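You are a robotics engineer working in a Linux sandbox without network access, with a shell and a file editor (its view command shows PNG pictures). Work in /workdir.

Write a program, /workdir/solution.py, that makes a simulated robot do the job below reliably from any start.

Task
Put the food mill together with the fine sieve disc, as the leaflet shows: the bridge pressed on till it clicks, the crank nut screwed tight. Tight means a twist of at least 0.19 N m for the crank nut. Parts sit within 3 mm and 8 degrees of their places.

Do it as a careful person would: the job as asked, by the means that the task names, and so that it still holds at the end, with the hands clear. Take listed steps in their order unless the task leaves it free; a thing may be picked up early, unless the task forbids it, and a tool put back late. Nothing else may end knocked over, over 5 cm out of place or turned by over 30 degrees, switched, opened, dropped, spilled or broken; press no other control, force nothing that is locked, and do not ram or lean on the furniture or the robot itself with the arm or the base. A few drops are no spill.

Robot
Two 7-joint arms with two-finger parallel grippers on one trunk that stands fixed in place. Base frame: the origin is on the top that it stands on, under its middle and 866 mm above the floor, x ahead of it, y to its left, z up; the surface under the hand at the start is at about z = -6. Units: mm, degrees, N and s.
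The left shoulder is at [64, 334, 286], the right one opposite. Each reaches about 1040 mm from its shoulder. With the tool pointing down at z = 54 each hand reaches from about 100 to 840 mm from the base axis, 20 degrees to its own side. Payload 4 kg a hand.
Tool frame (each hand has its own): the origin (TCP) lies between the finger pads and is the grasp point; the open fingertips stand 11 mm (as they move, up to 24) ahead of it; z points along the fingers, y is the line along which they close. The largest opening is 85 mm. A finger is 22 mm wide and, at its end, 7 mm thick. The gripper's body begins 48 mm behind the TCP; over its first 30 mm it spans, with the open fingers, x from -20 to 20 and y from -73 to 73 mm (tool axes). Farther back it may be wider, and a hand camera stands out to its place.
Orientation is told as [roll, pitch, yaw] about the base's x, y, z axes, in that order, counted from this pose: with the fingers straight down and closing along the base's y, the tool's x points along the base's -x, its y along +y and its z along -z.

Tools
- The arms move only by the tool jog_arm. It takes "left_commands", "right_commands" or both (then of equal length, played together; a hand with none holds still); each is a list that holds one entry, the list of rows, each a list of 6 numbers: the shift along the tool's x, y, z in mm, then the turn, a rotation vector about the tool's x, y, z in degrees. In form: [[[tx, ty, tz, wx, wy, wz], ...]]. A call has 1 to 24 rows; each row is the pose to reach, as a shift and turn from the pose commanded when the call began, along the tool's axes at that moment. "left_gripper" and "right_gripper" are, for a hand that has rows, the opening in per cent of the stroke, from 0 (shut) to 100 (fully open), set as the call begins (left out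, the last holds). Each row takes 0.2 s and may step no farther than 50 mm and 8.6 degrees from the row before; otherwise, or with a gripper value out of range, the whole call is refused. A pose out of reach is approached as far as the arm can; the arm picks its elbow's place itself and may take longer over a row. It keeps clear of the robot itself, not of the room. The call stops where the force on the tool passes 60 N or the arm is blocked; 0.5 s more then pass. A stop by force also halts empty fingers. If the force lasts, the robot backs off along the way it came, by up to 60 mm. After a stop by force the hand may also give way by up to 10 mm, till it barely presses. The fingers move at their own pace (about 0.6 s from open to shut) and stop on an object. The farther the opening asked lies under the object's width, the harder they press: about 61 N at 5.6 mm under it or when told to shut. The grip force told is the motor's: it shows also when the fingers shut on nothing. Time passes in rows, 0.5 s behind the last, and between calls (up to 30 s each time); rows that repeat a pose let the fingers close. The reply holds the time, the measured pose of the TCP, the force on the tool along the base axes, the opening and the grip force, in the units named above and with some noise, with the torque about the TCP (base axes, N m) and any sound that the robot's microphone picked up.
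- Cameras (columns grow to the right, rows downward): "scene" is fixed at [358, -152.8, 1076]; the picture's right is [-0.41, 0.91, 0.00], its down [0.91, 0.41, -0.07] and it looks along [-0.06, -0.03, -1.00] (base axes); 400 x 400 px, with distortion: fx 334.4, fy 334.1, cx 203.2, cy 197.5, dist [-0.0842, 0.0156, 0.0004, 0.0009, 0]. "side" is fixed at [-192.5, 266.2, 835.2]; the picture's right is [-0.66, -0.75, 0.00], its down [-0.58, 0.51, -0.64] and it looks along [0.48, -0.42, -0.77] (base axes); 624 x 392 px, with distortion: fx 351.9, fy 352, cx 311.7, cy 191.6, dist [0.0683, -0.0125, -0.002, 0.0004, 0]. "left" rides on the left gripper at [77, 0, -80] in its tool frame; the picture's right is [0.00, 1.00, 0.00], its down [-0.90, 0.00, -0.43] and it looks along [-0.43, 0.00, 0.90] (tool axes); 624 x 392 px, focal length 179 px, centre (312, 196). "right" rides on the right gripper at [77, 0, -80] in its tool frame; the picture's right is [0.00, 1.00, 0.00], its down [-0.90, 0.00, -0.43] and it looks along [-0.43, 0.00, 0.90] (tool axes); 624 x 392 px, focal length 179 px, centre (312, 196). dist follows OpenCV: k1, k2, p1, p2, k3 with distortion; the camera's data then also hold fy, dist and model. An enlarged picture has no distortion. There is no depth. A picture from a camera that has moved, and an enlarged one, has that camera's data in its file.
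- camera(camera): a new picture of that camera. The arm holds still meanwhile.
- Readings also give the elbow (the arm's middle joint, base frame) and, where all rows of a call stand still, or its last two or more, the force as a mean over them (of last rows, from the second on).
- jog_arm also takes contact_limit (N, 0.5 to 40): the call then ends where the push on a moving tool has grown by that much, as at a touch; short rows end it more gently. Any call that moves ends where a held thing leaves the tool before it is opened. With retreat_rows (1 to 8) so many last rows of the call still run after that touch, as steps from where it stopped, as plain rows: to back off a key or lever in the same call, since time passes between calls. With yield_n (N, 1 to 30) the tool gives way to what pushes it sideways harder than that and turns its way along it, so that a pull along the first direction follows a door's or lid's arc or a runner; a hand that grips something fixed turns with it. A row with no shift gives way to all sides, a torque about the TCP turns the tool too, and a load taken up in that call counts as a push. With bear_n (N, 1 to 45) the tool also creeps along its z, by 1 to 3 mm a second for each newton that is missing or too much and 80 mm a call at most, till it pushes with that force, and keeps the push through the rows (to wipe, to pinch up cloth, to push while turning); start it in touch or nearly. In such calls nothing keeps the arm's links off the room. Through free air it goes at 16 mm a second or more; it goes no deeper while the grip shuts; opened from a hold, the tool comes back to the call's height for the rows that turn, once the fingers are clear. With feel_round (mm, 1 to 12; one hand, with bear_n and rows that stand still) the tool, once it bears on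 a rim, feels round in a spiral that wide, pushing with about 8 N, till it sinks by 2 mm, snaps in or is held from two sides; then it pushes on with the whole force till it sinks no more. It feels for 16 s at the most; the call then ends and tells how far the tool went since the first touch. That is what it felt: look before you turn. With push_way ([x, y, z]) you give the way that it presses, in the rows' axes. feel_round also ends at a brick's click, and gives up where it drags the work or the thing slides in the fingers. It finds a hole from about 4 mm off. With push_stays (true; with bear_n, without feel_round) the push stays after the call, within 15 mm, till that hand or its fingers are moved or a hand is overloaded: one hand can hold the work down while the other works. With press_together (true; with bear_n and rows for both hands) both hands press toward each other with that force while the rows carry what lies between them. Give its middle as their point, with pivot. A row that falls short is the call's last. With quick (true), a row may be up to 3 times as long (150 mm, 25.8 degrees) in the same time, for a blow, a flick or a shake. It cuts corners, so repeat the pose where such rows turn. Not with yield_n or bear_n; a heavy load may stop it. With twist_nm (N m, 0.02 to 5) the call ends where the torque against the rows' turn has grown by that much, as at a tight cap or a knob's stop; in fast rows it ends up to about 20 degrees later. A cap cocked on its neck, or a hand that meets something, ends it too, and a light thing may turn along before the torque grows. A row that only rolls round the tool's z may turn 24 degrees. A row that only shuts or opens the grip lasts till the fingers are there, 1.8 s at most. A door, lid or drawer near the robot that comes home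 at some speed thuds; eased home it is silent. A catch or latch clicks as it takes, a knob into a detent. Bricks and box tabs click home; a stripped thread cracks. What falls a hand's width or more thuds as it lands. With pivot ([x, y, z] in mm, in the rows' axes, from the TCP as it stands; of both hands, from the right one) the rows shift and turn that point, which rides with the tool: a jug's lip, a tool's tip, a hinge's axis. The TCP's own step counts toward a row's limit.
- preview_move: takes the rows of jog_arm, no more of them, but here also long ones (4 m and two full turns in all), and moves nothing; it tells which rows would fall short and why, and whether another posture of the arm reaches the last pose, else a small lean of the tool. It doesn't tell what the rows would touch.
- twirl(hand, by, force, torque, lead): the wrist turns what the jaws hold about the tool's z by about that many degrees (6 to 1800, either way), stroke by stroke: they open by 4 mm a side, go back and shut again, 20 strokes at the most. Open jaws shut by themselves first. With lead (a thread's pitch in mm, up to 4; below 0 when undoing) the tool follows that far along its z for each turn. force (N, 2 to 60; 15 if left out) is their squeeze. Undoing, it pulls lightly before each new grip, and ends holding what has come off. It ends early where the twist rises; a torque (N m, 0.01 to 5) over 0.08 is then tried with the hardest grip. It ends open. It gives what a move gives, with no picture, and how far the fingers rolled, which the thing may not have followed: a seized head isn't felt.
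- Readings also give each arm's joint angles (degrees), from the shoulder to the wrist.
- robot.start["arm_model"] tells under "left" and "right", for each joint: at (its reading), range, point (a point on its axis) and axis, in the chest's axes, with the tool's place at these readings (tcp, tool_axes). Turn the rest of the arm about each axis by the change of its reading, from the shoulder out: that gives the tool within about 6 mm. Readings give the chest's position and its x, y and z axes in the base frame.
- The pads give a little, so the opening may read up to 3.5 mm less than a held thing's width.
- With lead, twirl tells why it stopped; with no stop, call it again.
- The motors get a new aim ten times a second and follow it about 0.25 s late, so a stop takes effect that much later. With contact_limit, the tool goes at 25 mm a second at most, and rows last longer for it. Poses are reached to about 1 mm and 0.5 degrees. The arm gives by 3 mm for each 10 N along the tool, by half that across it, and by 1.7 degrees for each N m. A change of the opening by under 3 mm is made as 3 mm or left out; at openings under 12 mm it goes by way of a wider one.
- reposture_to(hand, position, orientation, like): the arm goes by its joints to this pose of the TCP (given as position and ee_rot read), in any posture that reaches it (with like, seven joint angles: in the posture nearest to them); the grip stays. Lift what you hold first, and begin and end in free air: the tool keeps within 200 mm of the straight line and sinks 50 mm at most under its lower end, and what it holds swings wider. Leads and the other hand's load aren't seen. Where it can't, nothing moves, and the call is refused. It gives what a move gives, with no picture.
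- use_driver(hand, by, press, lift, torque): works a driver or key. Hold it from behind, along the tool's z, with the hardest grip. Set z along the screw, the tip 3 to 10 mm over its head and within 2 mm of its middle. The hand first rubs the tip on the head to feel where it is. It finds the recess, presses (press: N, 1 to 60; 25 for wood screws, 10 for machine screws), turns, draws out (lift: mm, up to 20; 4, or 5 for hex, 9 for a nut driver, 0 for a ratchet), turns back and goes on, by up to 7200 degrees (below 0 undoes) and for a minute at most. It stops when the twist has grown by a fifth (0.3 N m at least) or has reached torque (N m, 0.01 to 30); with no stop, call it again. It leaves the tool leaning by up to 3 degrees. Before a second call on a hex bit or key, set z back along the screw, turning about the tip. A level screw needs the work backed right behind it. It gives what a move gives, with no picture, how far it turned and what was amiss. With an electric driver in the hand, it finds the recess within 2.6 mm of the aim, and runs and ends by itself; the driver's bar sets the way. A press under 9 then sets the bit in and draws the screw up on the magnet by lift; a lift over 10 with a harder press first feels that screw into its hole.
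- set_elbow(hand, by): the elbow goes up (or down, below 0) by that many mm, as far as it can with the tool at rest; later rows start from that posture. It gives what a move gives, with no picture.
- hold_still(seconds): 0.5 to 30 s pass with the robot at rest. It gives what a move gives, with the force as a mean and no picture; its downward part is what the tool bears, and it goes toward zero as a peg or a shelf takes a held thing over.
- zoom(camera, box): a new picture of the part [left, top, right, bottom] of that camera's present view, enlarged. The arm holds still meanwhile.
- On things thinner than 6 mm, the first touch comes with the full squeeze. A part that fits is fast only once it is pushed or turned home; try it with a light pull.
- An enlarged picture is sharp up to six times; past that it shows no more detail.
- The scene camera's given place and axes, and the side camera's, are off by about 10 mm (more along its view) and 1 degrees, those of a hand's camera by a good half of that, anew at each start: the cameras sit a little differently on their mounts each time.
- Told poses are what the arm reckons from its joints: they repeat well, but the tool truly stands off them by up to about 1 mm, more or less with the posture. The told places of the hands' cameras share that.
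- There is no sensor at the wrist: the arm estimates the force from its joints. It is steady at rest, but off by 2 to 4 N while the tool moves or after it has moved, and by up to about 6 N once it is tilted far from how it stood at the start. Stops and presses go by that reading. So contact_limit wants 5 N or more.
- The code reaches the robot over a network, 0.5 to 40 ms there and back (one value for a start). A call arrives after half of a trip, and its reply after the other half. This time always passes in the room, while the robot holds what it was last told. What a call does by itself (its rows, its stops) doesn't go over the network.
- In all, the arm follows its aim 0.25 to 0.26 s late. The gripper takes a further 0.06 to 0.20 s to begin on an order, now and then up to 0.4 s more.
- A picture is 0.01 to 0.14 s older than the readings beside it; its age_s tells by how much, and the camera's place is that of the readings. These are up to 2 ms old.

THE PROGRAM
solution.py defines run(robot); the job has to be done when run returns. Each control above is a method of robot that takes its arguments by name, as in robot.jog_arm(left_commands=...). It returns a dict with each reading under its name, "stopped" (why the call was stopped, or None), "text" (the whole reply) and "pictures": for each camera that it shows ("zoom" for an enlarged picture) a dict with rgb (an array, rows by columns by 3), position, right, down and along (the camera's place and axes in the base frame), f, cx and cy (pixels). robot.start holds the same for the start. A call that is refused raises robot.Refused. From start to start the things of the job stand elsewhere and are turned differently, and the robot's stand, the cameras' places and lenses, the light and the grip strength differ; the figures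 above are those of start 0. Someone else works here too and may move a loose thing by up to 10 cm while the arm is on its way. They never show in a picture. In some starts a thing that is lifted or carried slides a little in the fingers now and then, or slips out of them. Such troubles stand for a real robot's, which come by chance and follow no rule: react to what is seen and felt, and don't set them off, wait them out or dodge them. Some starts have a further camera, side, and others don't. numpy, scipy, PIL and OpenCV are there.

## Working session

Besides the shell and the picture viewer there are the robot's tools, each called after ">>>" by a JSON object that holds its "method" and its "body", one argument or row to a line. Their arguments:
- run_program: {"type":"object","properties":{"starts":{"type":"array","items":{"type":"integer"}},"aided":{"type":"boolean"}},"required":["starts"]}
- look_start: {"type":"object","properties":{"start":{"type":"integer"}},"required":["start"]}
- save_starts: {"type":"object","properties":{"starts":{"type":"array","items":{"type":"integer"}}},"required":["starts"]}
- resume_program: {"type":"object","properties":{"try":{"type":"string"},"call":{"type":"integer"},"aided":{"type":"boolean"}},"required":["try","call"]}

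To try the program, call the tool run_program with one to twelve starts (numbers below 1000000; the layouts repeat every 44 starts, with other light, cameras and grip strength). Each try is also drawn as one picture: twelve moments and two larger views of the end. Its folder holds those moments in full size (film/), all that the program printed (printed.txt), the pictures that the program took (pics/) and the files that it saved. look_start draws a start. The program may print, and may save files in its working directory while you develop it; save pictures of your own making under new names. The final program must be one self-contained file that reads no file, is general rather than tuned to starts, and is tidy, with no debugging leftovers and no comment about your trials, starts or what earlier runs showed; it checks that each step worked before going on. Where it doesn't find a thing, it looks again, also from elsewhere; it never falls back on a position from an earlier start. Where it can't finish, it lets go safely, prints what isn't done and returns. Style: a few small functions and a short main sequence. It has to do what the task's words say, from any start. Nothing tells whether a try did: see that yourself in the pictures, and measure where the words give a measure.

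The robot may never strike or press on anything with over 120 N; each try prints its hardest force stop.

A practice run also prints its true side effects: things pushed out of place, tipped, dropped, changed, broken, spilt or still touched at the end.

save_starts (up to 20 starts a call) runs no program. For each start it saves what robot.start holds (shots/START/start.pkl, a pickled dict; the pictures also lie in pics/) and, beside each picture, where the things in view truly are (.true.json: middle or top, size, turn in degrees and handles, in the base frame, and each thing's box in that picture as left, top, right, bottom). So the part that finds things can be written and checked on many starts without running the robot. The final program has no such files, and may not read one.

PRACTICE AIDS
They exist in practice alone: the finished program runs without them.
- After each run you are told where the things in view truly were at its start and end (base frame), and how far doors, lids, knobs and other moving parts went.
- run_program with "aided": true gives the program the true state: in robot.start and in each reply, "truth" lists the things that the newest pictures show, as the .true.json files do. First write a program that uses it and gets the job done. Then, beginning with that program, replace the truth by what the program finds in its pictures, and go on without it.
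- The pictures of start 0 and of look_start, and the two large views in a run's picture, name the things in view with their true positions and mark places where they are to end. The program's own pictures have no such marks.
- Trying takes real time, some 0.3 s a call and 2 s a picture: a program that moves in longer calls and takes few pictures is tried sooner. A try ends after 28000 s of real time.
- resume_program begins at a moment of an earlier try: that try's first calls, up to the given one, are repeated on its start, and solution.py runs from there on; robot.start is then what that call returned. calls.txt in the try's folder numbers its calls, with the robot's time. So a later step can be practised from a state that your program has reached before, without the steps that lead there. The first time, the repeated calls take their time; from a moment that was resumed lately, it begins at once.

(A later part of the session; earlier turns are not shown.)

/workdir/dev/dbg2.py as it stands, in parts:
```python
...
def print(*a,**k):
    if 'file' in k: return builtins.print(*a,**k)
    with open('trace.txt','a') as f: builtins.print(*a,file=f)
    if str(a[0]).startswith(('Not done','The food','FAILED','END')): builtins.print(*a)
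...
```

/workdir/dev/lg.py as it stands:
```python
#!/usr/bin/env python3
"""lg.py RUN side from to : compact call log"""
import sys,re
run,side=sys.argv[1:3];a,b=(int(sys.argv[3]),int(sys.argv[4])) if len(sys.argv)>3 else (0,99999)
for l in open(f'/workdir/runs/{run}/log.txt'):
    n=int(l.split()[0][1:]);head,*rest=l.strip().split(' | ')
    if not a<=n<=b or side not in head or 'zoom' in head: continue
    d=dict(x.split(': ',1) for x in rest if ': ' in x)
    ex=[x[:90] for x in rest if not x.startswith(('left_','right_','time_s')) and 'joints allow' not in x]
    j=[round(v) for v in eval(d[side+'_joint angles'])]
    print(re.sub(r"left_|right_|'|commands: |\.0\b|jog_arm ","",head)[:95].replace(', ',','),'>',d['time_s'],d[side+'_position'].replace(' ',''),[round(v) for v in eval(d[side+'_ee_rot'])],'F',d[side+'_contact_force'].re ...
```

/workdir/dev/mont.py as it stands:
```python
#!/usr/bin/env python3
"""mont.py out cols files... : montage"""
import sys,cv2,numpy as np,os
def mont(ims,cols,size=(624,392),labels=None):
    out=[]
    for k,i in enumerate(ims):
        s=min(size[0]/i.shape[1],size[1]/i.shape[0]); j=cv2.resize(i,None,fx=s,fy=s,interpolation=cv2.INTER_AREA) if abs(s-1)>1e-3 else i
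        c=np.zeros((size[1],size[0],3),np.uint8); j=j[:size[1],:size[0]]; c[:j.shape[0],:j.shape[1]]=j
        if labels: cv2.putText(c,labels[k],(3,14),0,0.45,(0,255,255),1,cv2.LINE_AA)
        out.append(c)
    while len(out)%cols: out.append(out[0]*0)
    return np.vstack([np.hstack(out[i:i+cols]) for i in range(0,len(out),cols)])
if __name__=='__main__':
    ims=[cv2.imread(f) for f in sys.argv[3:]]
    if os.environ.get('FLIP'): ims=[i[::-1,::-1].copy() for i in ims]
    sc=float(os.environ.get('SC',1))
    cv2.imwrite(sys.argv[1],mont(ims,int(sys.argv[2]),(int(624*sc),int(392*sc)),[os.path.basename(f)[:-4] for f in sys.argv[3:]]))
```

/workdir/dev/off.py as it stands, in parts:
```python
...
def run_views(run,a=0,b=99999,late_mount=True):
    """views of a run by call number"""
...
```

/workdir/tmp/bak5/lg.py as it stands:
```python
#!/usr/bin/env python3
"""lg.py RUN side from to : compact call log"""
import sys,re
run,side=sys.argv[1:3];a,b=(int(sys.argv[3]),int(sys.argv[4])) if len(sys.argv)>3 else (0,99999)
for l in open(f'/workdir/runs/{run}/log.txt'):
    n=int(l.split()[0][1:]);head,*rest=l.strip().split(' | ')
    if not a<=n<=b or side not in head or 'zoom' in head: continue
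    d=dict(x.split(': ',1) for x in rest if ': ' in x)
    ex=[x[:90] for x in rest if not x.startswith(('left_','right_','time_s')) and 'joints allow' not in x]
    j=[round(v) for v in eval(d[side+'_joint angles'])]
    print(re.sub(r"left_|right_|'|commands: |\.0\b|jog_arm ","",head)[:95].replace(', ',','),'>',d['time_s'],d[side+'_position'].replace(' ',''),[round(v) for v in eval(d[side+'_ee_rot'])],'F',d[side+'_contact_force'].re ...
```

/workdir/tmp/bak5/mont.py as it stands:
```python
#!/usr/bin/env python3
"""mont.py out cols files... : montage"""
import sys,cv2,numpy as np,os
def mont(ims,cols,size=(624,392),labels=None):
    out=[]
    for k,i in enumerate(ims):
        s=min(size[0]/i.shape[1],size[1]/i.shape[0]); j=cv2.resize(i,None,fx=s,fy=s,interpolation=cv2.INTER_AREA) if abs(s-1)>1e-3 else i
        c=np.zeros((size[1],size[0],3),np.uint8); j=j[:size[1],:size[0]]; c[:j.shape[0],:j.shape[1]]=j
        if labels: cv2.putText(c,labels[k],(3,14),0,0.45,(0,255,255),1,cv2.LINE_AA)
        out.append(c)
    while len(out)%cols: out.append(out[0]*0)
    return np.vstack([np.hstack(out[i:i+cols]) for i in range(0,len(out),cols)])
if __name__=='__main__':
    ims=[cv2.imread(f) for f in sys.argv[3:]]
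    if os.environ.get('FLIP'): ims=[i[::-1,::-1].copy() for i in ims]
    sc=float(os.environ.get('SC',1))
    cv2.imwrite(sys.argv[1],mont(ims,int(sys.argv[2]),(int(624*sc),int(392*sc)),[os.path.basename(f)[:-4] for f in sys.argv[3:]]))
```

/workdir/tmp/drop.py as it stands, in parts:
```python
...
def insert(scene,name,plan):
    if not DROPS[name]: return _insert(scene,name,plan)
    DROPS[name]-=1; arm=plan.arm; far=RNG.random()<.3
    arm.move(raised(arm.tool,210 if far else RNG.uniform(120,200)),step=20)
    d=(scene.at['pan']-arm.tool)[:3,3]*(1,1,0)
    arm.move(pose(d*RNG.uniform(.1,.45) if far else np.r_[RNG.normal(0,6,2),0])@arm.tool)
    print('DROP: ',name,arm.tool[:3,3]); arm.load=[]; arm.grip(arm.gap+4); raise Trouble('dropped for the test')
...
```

View /workdir/tmp/a.png

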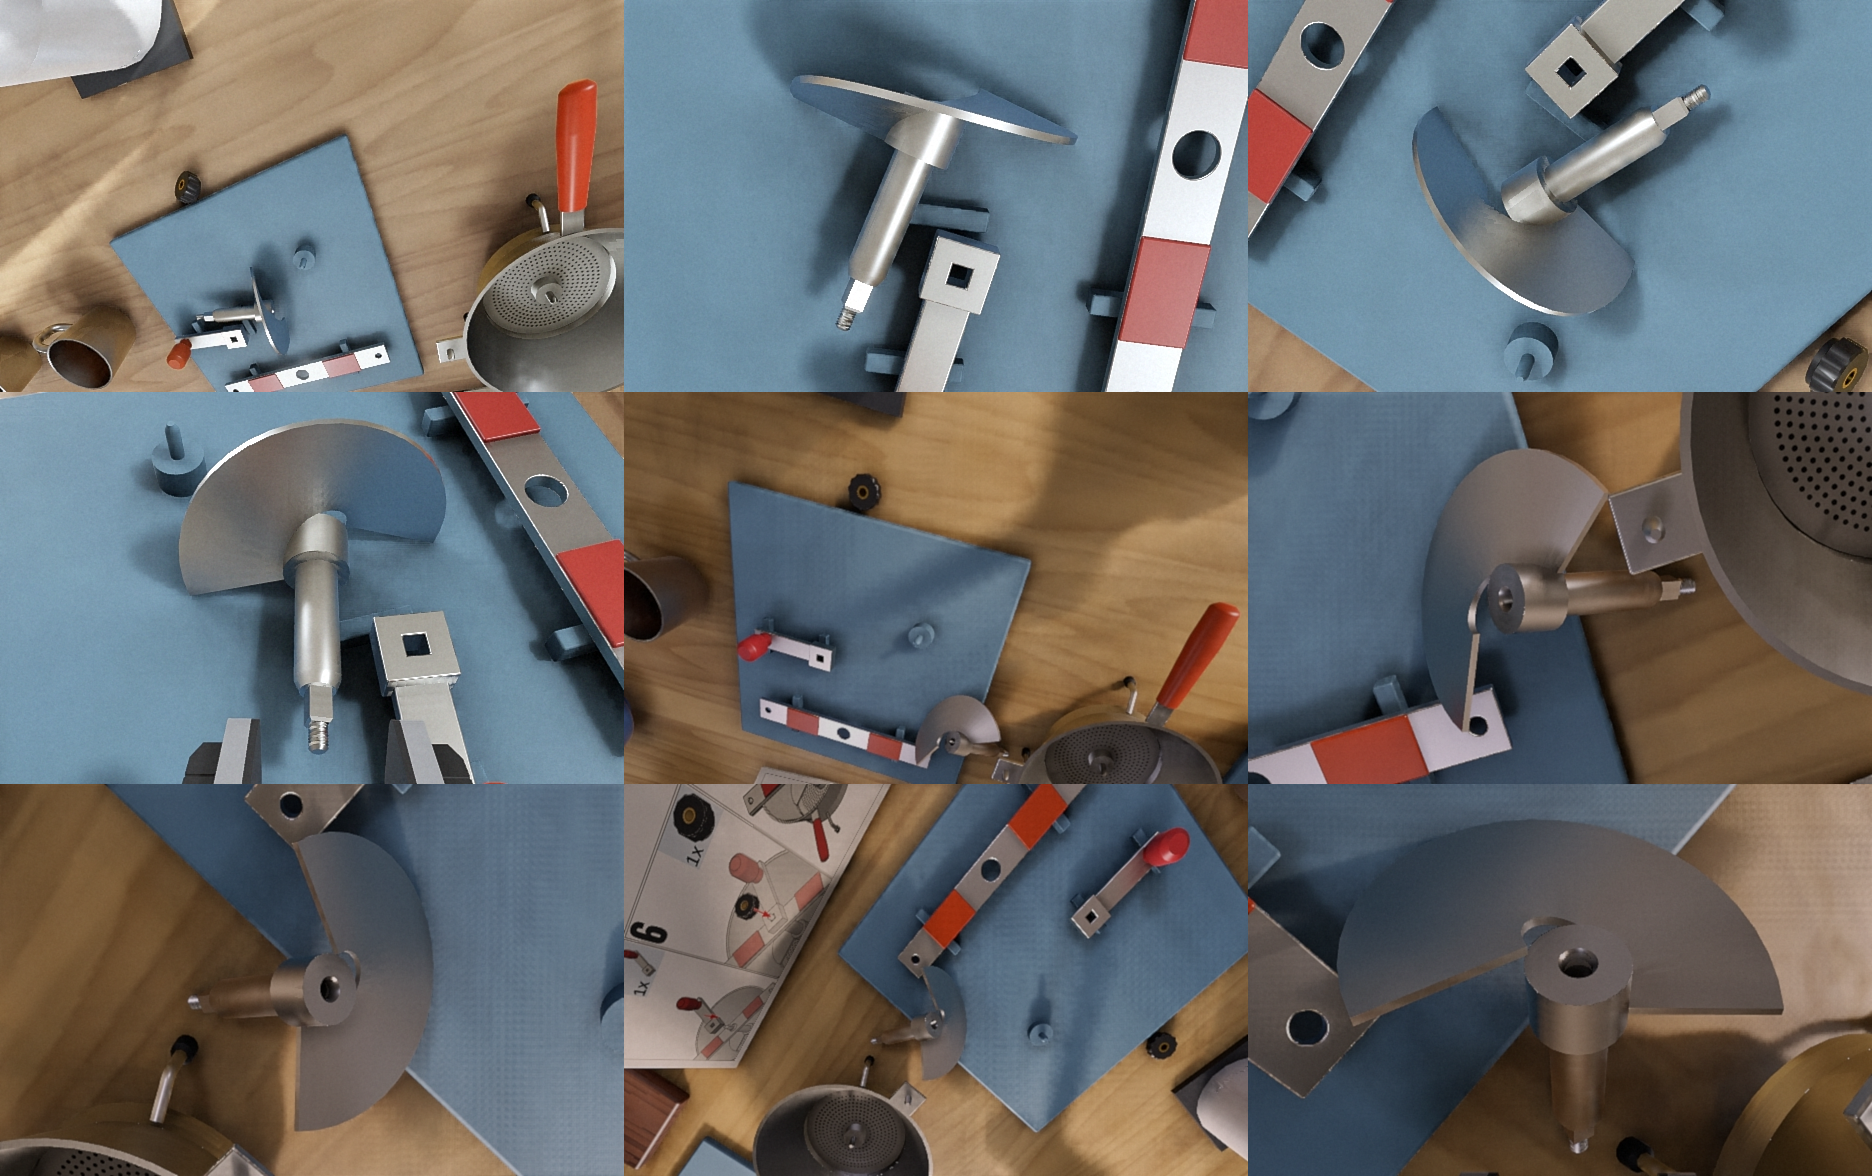

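```bash
cd /workdir && cat > tmp/x.py <<'E'
import sys; sys.path.insert(0,'dev')
from off import *
V=run_views('032_start13',485,560)
print(list(V))
cv2.imwrite('tmp/a.png',mont([v.rgb[...,::-1] for v in V.values()][:9],3,labels=[str(k) for k in V]))
E
python3 tmp/x.py; grep -a "" runs/032_start13/trace.txt | sed -n '/#48[0-9]/,/#6[0-9][0-9]/p' | cut -c1-200 | head -40
```

```text
[486, 491, 498, 507, 510, 513, 517, 521, 524, 527, 530, 533, 536, 540, 543, 546, 552, 555, 560]
   fit [ 1057 #480] review pan 0.90 [380.1 156.7  98.6] up[ 0.1 -0. ] h-91.8 d [-0.   0.   0.4 -0.   0.   0. ]
   fit [ 1057 #480] review paddle 0.77 [379.9 155.7  42.9] up[-0.  -0.3] h0.1 d [-0.1 -0.9  0.6  0.4 -0.1  0.1]
[ 1057 #480] STEP put in the paddle True
[ 1057 #480] sightings [([408, -114, 21], 0.96), ([409, -212, 21], 0.58), ([408, -13, 21], 0.54), ([212, 165, -4], 0.51)]
[ 1090 #486] measure bridge True
[ 1090 #486] plan bridge True ('left', array([ 0. , -0. , 18.7]), 'lean 5/0', '[380.1 156.7  98.6] up[0. 0.] h-91.8')
   fit [ 1101 #491] still_there bridge 0.96 [ 408.8 -114.5   21.2] up[ 5.3 -0.1] h-89.7 d [ 0.3  0.4 -0.1 -0.   0.   0.1]
   fit [ 1112 #498] check_load bridge 0.89 [ 408.2 -114.7   50.6] up[ 1.2 -0.2] h-89.7 d [-0.7 -0.1 -0.1  4.2  0.2  0.2]
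[ 1112 #498] picked bridge 26.0 of 25.9 slid [-0.7 -0.1 -0.1  4.2  0.2  0.2]
DROP:  bridge [ 414.5 -124.6  176. ]
   >>> [ 1115 #501] jog_arm  heard: thud
[ 1117 #501] TROUBLE dropped for the test ['_run_code', '<module>', 'run', 'run', 'attempt', 'put_on', 'insert']
put on the bridge: dropped for the test
[ 1129 #510] measure bridge False
[ 1149 #521] sightings []
[ 1192 #530] sightings []
[ 1241 #540] sightings []
[ 1241 #540] sightings []
[ 1241 #540] sightings []
[ 1297 #552] sightings []
[ 1357 #565] sightings []
[ 1410 #577] sightings []
[ 1454 #586] sightings []
[ 1454 #586] sightings []
[ 1454 #586] sightings []
[ 1511 #599] sightings []
   >>> [ 1570 #610] jog_arm  right hand out of reach, approached as far as the arm can: row 11 (row 11: the arm would meet the other arm; short by 7.0 mm and 1.0 degrees)
```

View /workdir/tmp/a.png

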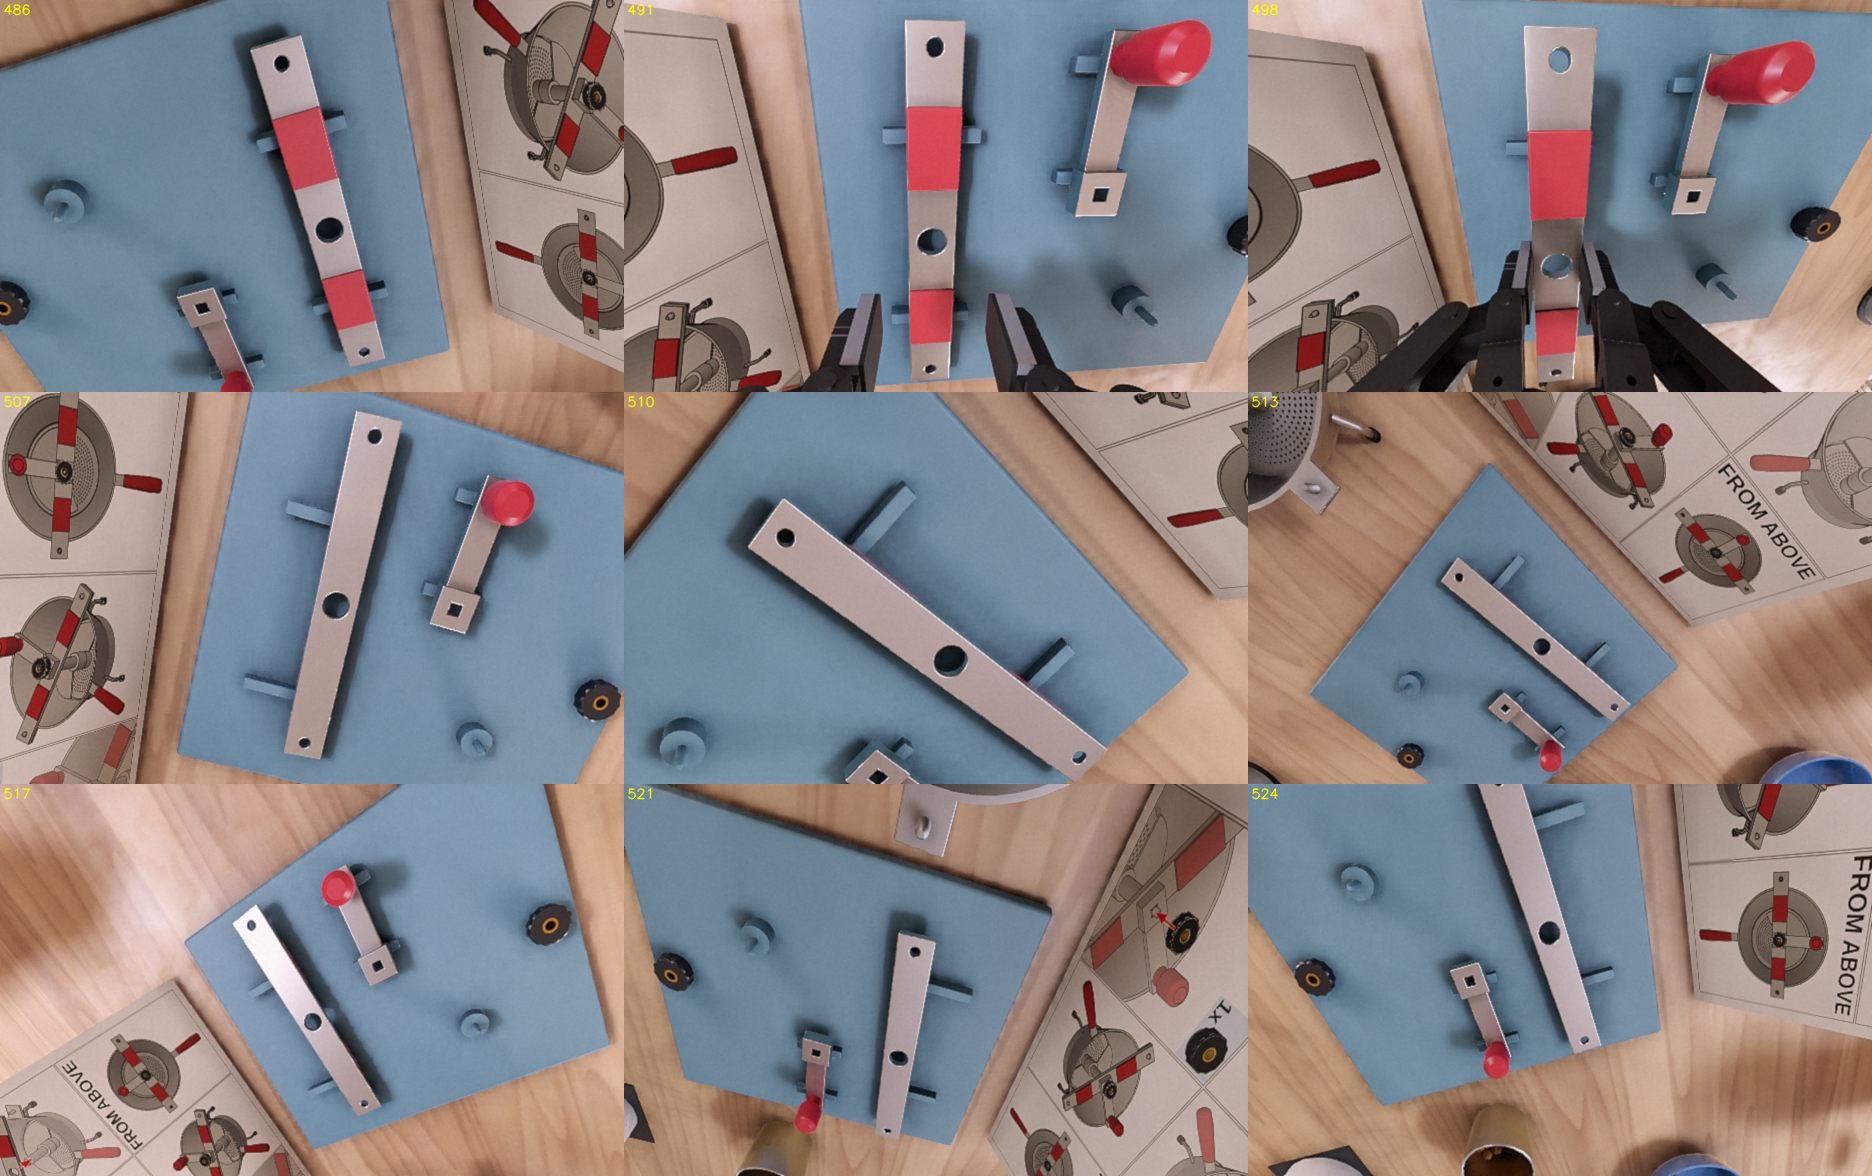

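```bash
cd /workdir && python3 dev/lg.py 032_start13 right 605 616 J; python3 dev/lg.py 032_start13 right 429 433 J;python3 dev/lg.py 032_start13 left 429 433 J; grep -a "^#610" runs/032_start13/log.txt | grep -o "left_position[^|]*\|left_joint[^|]*"; grep -a -h "meet the other" runs/0[23]*/trace.txt | cut -c1-150; cat tmp/p1.py
```

```text
#605 {commands: (2,[0.5,-0.3,-0.5,0.1,0.1,-0.2])} > 1556.4 [180.1,219.9,309.9] [0, 0, -120] F [0.4,1.5,-0.8] w 85.2 [57, 45, -53, 53, 34, 95, -37]
#607 {commands: (21,[-410.5,457.5,-39.2,0.1,0,40.6])} > 1561.5 [372.1,-364.1,348.2] [0, 0, -161] F [-0.2,0.5,0.5] w 85.2 [-54, 3, -50, 97, 2, 81, 24]
#608 {commands: (7,[-120.9,186.3,-22.2,-0.2,0.1,19.4])} > 1564.2 [320.9,-579.1,369.5] [0, 0, 180] F [1.0,1.8,-0.4] w 85.2 [-76, 9, -38, 87, 5, 86, 38]
#609 {commands: (21,[49,-569.9,41.2,-10.9,5.1,-127.6])} > 1569.6 [368.3,-10.2,328.7] [8, -6, -52] F [1.3,0.5,1.7] w 85.2 [8, 27, -68, 86, 34, 82, 51]
#610 {commands: (11,[346.2,-70.1,-25.9,-1.8,-5.5,-67.1])} > 1572.3 [105.9,216.6,308.2] [-4, -15, 14] F [1.8,-0.7,-0.4] w 85.2 [68, 47, -65, 60, 55, 102, 76] right hand out of reach, approached as far as the arm can: row 11 (row 11: the arm would m
#611 {commands: (21,[-128.1,-590.5,32.4,9.5,8.2,126.8])} > 1577.2 [371.8,-326.2,348.3] [5, 2, -113] F [0.4,1.7,1.7] w 85.2 [-63, -4, -58, 101, -4, 76, 73]
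#612 {commands: (9,[-252.8,55,-25.3,3,-4.3,66.6])} > 1580.3 [321.0,-578.4,369.2] [0, 0, -180] F [-1.2,0.2,-0.3] w 85.2 [-78, 9, -41, 87, 6, 86, 37]
#613 reposture_to {hand: right,position: [320,-580,370],orientation: [0,-1.272221872585406 > 1583.7 [320.1,-580.3,369.4] [0, 0, -180] F [-0.2,0.4,0.3] w 85.2 [-45, 7, -1, 88, 0, 86, 44]
#614 {commands: (21,[52.1,-570.7,37.7,-11.2,5.5,-127.4])} > 1589.1 [371.6,-10.1,332.7] [8, -6, -53] F [-0.2,-1.0,1.3] w 85.2 [18, 20, -47, 85, 24, 77, 61]
#615 {commands: (11,[348.3,-73.4,-24.9,-1.6,-5,-67.1])} > 1592.0 [106.5,217.0,309.6] [-4, -14, 14] F [-1.2,-0.5,1.8] w 85.2 [71, 42, -52, 60, 46, 97, 81] right hand out of reach, approached as far as the arm can: row 11 (row 11: the arm would m
#616 {commands: (2,[5.5,4.4,-2.1,0,-0.2,-1.3])} > 1593.4 [107.1,218.4,309.7] [-4, -14, 14] F [-0.5,-0.5,0.9] w 85.2 [71, 43, -52, 59, 46, 97, 81] right hand out of reach, approached as far as the arm can: row 1 (row 1: the arm would mee
#429 {commands: (21,[178.3,336.3,-209.9,-22.6,6.7,-145.3])} > 964.1 [369.9,339.6,310.7] [-6, 9, 89] F [0.2,-1.8,-0.2] w 14.8 [-67, -2, -53, 108, -12, 70, 109]
#430 {commands: (13,[-227.2,44.6,-100.8,2.4,-11.7,-90.4])} > 967.2 [321.1,580.0,369.1] [0, 0, 180] F [1.6,-1.0,-1.8] w 14.8 [-75, 9, -37, 87, 5, 86, 38]
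#431 {commands: (21,[49.2,601,146.6,10.7,43,-10.9])} > 975.5 [368.6,-22.1,222.9] [-8, 44, -172] F [-0.8,-1.5,-2.5] w 14.8 [56, 32, -29, 103, 61, 76, -125]
#432 {commands: (2,[-37.5,45.8,-24.2,1,4.4,-1.3])} > 976.4 [336.1,-75.4,210.0] [-8, 48, -171] F [0.0,-1.8,-1.8] w 14.8 [67, 40, -27, 94, 62, 84, -131]
#433 {commands: (5,[-74.5,9.9,66,-0.3,0,-0.1])} > 978.0 [336.6,-75.8,110.0] [-8, 48, -170] F [-1.0,-0.8,-1.1] w 14.8 [68, 50, -24, 98, 68, 77, -143]
left_position: [319.6, 579.9, 369.5] 
left_joint angles: [-46.6, 6.6, -2.8, 87.9, 0.2, 85.6, 43.7] 
   >>> [ 1398 #730] jog_arm  right hand out of reach, approached as far as the arm can: row 3 (row 3: the arm would meet the other arm; short by 13.0 
    r 1399.0 [392.2  32.9 233.6] [-1.3, 7.7, -104.2] w 39.2 0.1 F [  5.1 -37.7  -3.1] right hand out of reach, approached as far as the arm can: row 3
   >>> [ 1402 #734] jog_arm  right hand out of reach, approached as far as the arm can: row 1 (row 1: the arm would meet the other arm; short by 32.0 
    r 1402.3 [392.   33.2 234. ] [-1.3, 8.0, -104.2] w 39.2 0.0 F [  5.4 -37.1  -2.9] right hand out of reach, approached as far as the arm can: row 1
   >>> [ 1405 #738] jog_arm  right hand out of reach, approached as far as the arm can: row 1 (row 1: the arm would meet the other arm; short by 31.0 
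    r 1405.9 [392.2  33.7 233.8] [-1.3, 8.0, -104.1] w 39.2 0.2 F [  5.8 -38.3  -2.6] right hand out of reach, approached as far as the arm can: row 1
   >>> [ 1408 #742] jog_arm  right hand out of reach, approached as far as the arm can: row 1 (row 1: the arm would meet the other arm; short by 31.0 
    r 1409.2 [391.7  33.5 233.8] [-1.3, 8.0, -104.1] w 39.6 0.5 F [  6.2 -37.7  -1.9] right hand out of reach, approached as far as the arm can: row 1
   >>> [ 1412 #746] jog_arm  right hand out of reach, approached as far as the arm can: row 1 (row 1: the arm would meet the other arm; short by 32.0 
    r 1412.6 [391.8  33.2 233.9] [-1.3, 8.0, -104.1] w 39.2 0.1 F [  5.4 -37.1  -1.2] right hand out of reach, approached as far as the arm can: row 1
   >>> [ 1415 #750] jog_arm  right hand out of reach, approached as far as the arm can: row 1 (row 1: the arm would meet the other arm; short by 31.0 
    r 1415.9 [392.1  33.4 234. ] [-1.3, 8.0, -104.0] w 39.2 0.2 F [  5.6 -36.9  -1.7] right hand out of reach, approached as far as the arm can: row 1
   >>> [ 1417 #753] jog_arm  left hand out of reach, approached as far as the arm can: row 1 (row 1: the arm would meet the other arm; short by 33.0 m
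    l 1418.0 [336.2 126.4 306.2] [-8.1, -9.5, 80.0] w 84.4 0.0 F [-7.6 38.   1.5] left hand out of reach, approached as far as the arm can: row 1 (row
   >>> [ 1419 #756] jog_arm  left hand out of reach, approached as far as the arm can: row 1 (row 1: the arm would meet the other arm; short by 31.0 m
    l 1420.0 [336.3 126.5 306.2] [-8.1, -9.5, 80.0] w 84.4 0.0 F [-7.2 38.2  1.3] left hand out of reach, approached as far as the arm can: row 1 (row
   >>> [ 1421 #759] jog_arm  left hand out of reach, approached as far as the arm can: row 1 (row 1: the arm would meet the other arm; short by 31.0 m
    l 1422.0 [336.3 126.2 306.4] [-8.3, -9.5, 79.9] w 84.4 0.1 F [-7.4 37.9  1.6] left hand out of reach, approached as far as the arm can: row 1 (row
   >>> [ 1423 #762] jog_arm  left hand out of reach, approached as far as the arm can: row 1 (row 1: the arm would meet the other arm; short by 31.0 m
    l 1424.0 [336.3 126.3 306.4] [-8.1, -9.5, 80.0] w 84.4 0.0 F [-7.  38.1  2.1] left hand out of reach, approached as far as the arm can: row 1 (row
   >>> [ 1426 #765] jog_arm  left hand out of reach, approached as far as the arm can: row 1 (row 1: the arm would meet the other arm; short by 31.0 m
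    l 1426.3 [336.1 126.1 306.6] [-8.1, -9.3, 79.9] w 84.0 0.1 F [-7.7 38.4  2. ] left hand out of reach, approached as far as the arm can: row 1 (row
   >>> [ 1426 #767] jog_arm  left hand out of reach, approached as far as the arm can: row 1 (row 1: the arm would meet the other arm; short by 31.0 m
    l 1427.0 [336.1 126.1 306.6] [-8.1, -9.3, 79.9] w 84.0 0.1 F [-7.6 38.3  2. ] left hand out of reach, approached as far as the arm can: row 1 (row
   >>> [  842 #431] jog_arm  left hand out of reach, approached as far as the arm can: row 3 (row 3: the arm would meet the other arm; short by 1.0 mm
   >>> [ 1570 #610] jog_arm  right hand out of reach, approached as far as the arm can: row 11 (row 11: the arm would meet the other arm; short by 7.0
   >>> [ 1589 #615] jog_arm  right hand out of reach, approached as far as the arm can: row 11 (row 11: the arm would meet the other arm; short by 8.0
   >>> [ 1592 #616] jog_arm  right hand out of reach, approached as far as the arm can: row 1 (row 1: the arm would meet the other arm; short by 7.0 m
   >>> [ 2047 #724] jog_arm  right hand out of reach, approached as far as the arm can: row 11 (row 11: the arm would meet the other arm; short by 9.0
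   >>> [ 2068 #729] jog_arm  right hand out of reach, approached as far as the arm can: row 11 (row 11: the arm would meet the other arm; short by 9.0
   >>> [ 2071 #730] jog_arm  right hand out of reach, approached as far as the arm can: row 1 (row 1: the arm would meet the other arm; short by 9.0 m
   >>> [ 2524 #838] jog_arm  right hand out of reach, approached as far as the arm can: row 11 (row 11: the arm would meet the other arm; short by 8.0
   >>> [ 2546 #843] jog_arm  right hand out of reach, approached as far as the arm can: row 11 (row 11: the arm would meet the other arm; short by 9.0
   >>> [ 2548 #844] jog_arm  right hand out of reach, approached as far as the arm can: row 1 (row 1: the arm would meet the other arm; short by 9.0 m
   >>> [ 3004 #951] jog_arm  right hand out of reach, approached as far as the arm can: row 11 (row 11: the arm would meet the other arm; short by 9.0
   >>> [ 3025 #956] jog_arm  right hand out of reach, approached as far as the arm can: row 11 (row 11: the arm would meet the other arm; short by 7.0
   >>> [ 3028 #957] jog_arm  right hand out of reach, approached as far as the arm can: row 1 (row 1: the arm would meet the other arm; short by 8.0 m
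   >>> [ 3483 #1065] jog_arm  right hand out of reach, approached as far as the arm can: row 11 (row 11: the arm would meet the other arm; short by 9.
   >>> [ 3504 #1070] jog_arm  right hand out of reach, approached as far as the arm can: row 11 (row 11: the arm would meet the other arm; short by 7.
   >>> [ 3507 #1071] jog_arm  right hand out of reach, approached as far as the arm can: row 1 (row 1: the arm would meet the other arm; short by 7.0 
   >>> [ 3955 #1178] jog_arm  right hand out of reach, approached as far as the arm can: row 10 (row 10: the arm would meet the other arm; short by 7.
   >>> [ 3976 #1183] jog_arm  right hand out of reach, approached as far as the arm can: row 11 (row 11: the arm would meet the other arm; short by 8.
   >>> [ 3978 #1184] jog_arm  right hand out of reach, approached as far as the arm can: row 1 (row 1: the arm would meet the other arm; short by 7.0 
# offline plans over all layouts and odd poses
exec(open('/workdir/dev/off.py').read())
def clutter(v,t,w): return 0
def free_spot(scene,name): return np.r_[scene.at[name][:2,3],scene.table+6]
for st in map(int,sys.argv[1:]):
    s,P=trueposes(st);sc=scene_of(dict(scale=s,at=P,fitted=['pan']));o=[];t0=time.time()
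    for name in ('disc','paddle','bridge','crank','nut'):
        T0=P[name];sh=sc.shapes[name];r=[]
        ups={'disc':[Z],'paddle':[unit(np.array([0,-.36,.93])),X,unit(np.array([0,-1,-.5]))],'bridge':[Z],'crank':[Z,Y,-Y,unit(np.array([-.47,0,-.88]))],'nut':[Z,X,-Z]}[name]
        for rest in sh.rests(ups):
            sc.at[name]=upright((*T0[:2,3],sc.table+12),heading(T0))@rest
            try: p=choose(sc,name);r.append('%s%.0f/%.0f%s'%(p.arm.side[0],lean_of(sc.at[name]@p.grip),lean_of(p.goal@p.grip),'' if p.to_seat else '>%.0f'%angle(p.goal[:3,2],Z)))
            except Trouble: r.append('NONE')
        o.append(name[:3]+' '+','.join(r));sc.at[name]=seats(sc,name)[0];sc.fitted.append(name)
    print(st,crank_heading(sc),*o,'%.0fs'%(time.time()-t0),flush=True)
```

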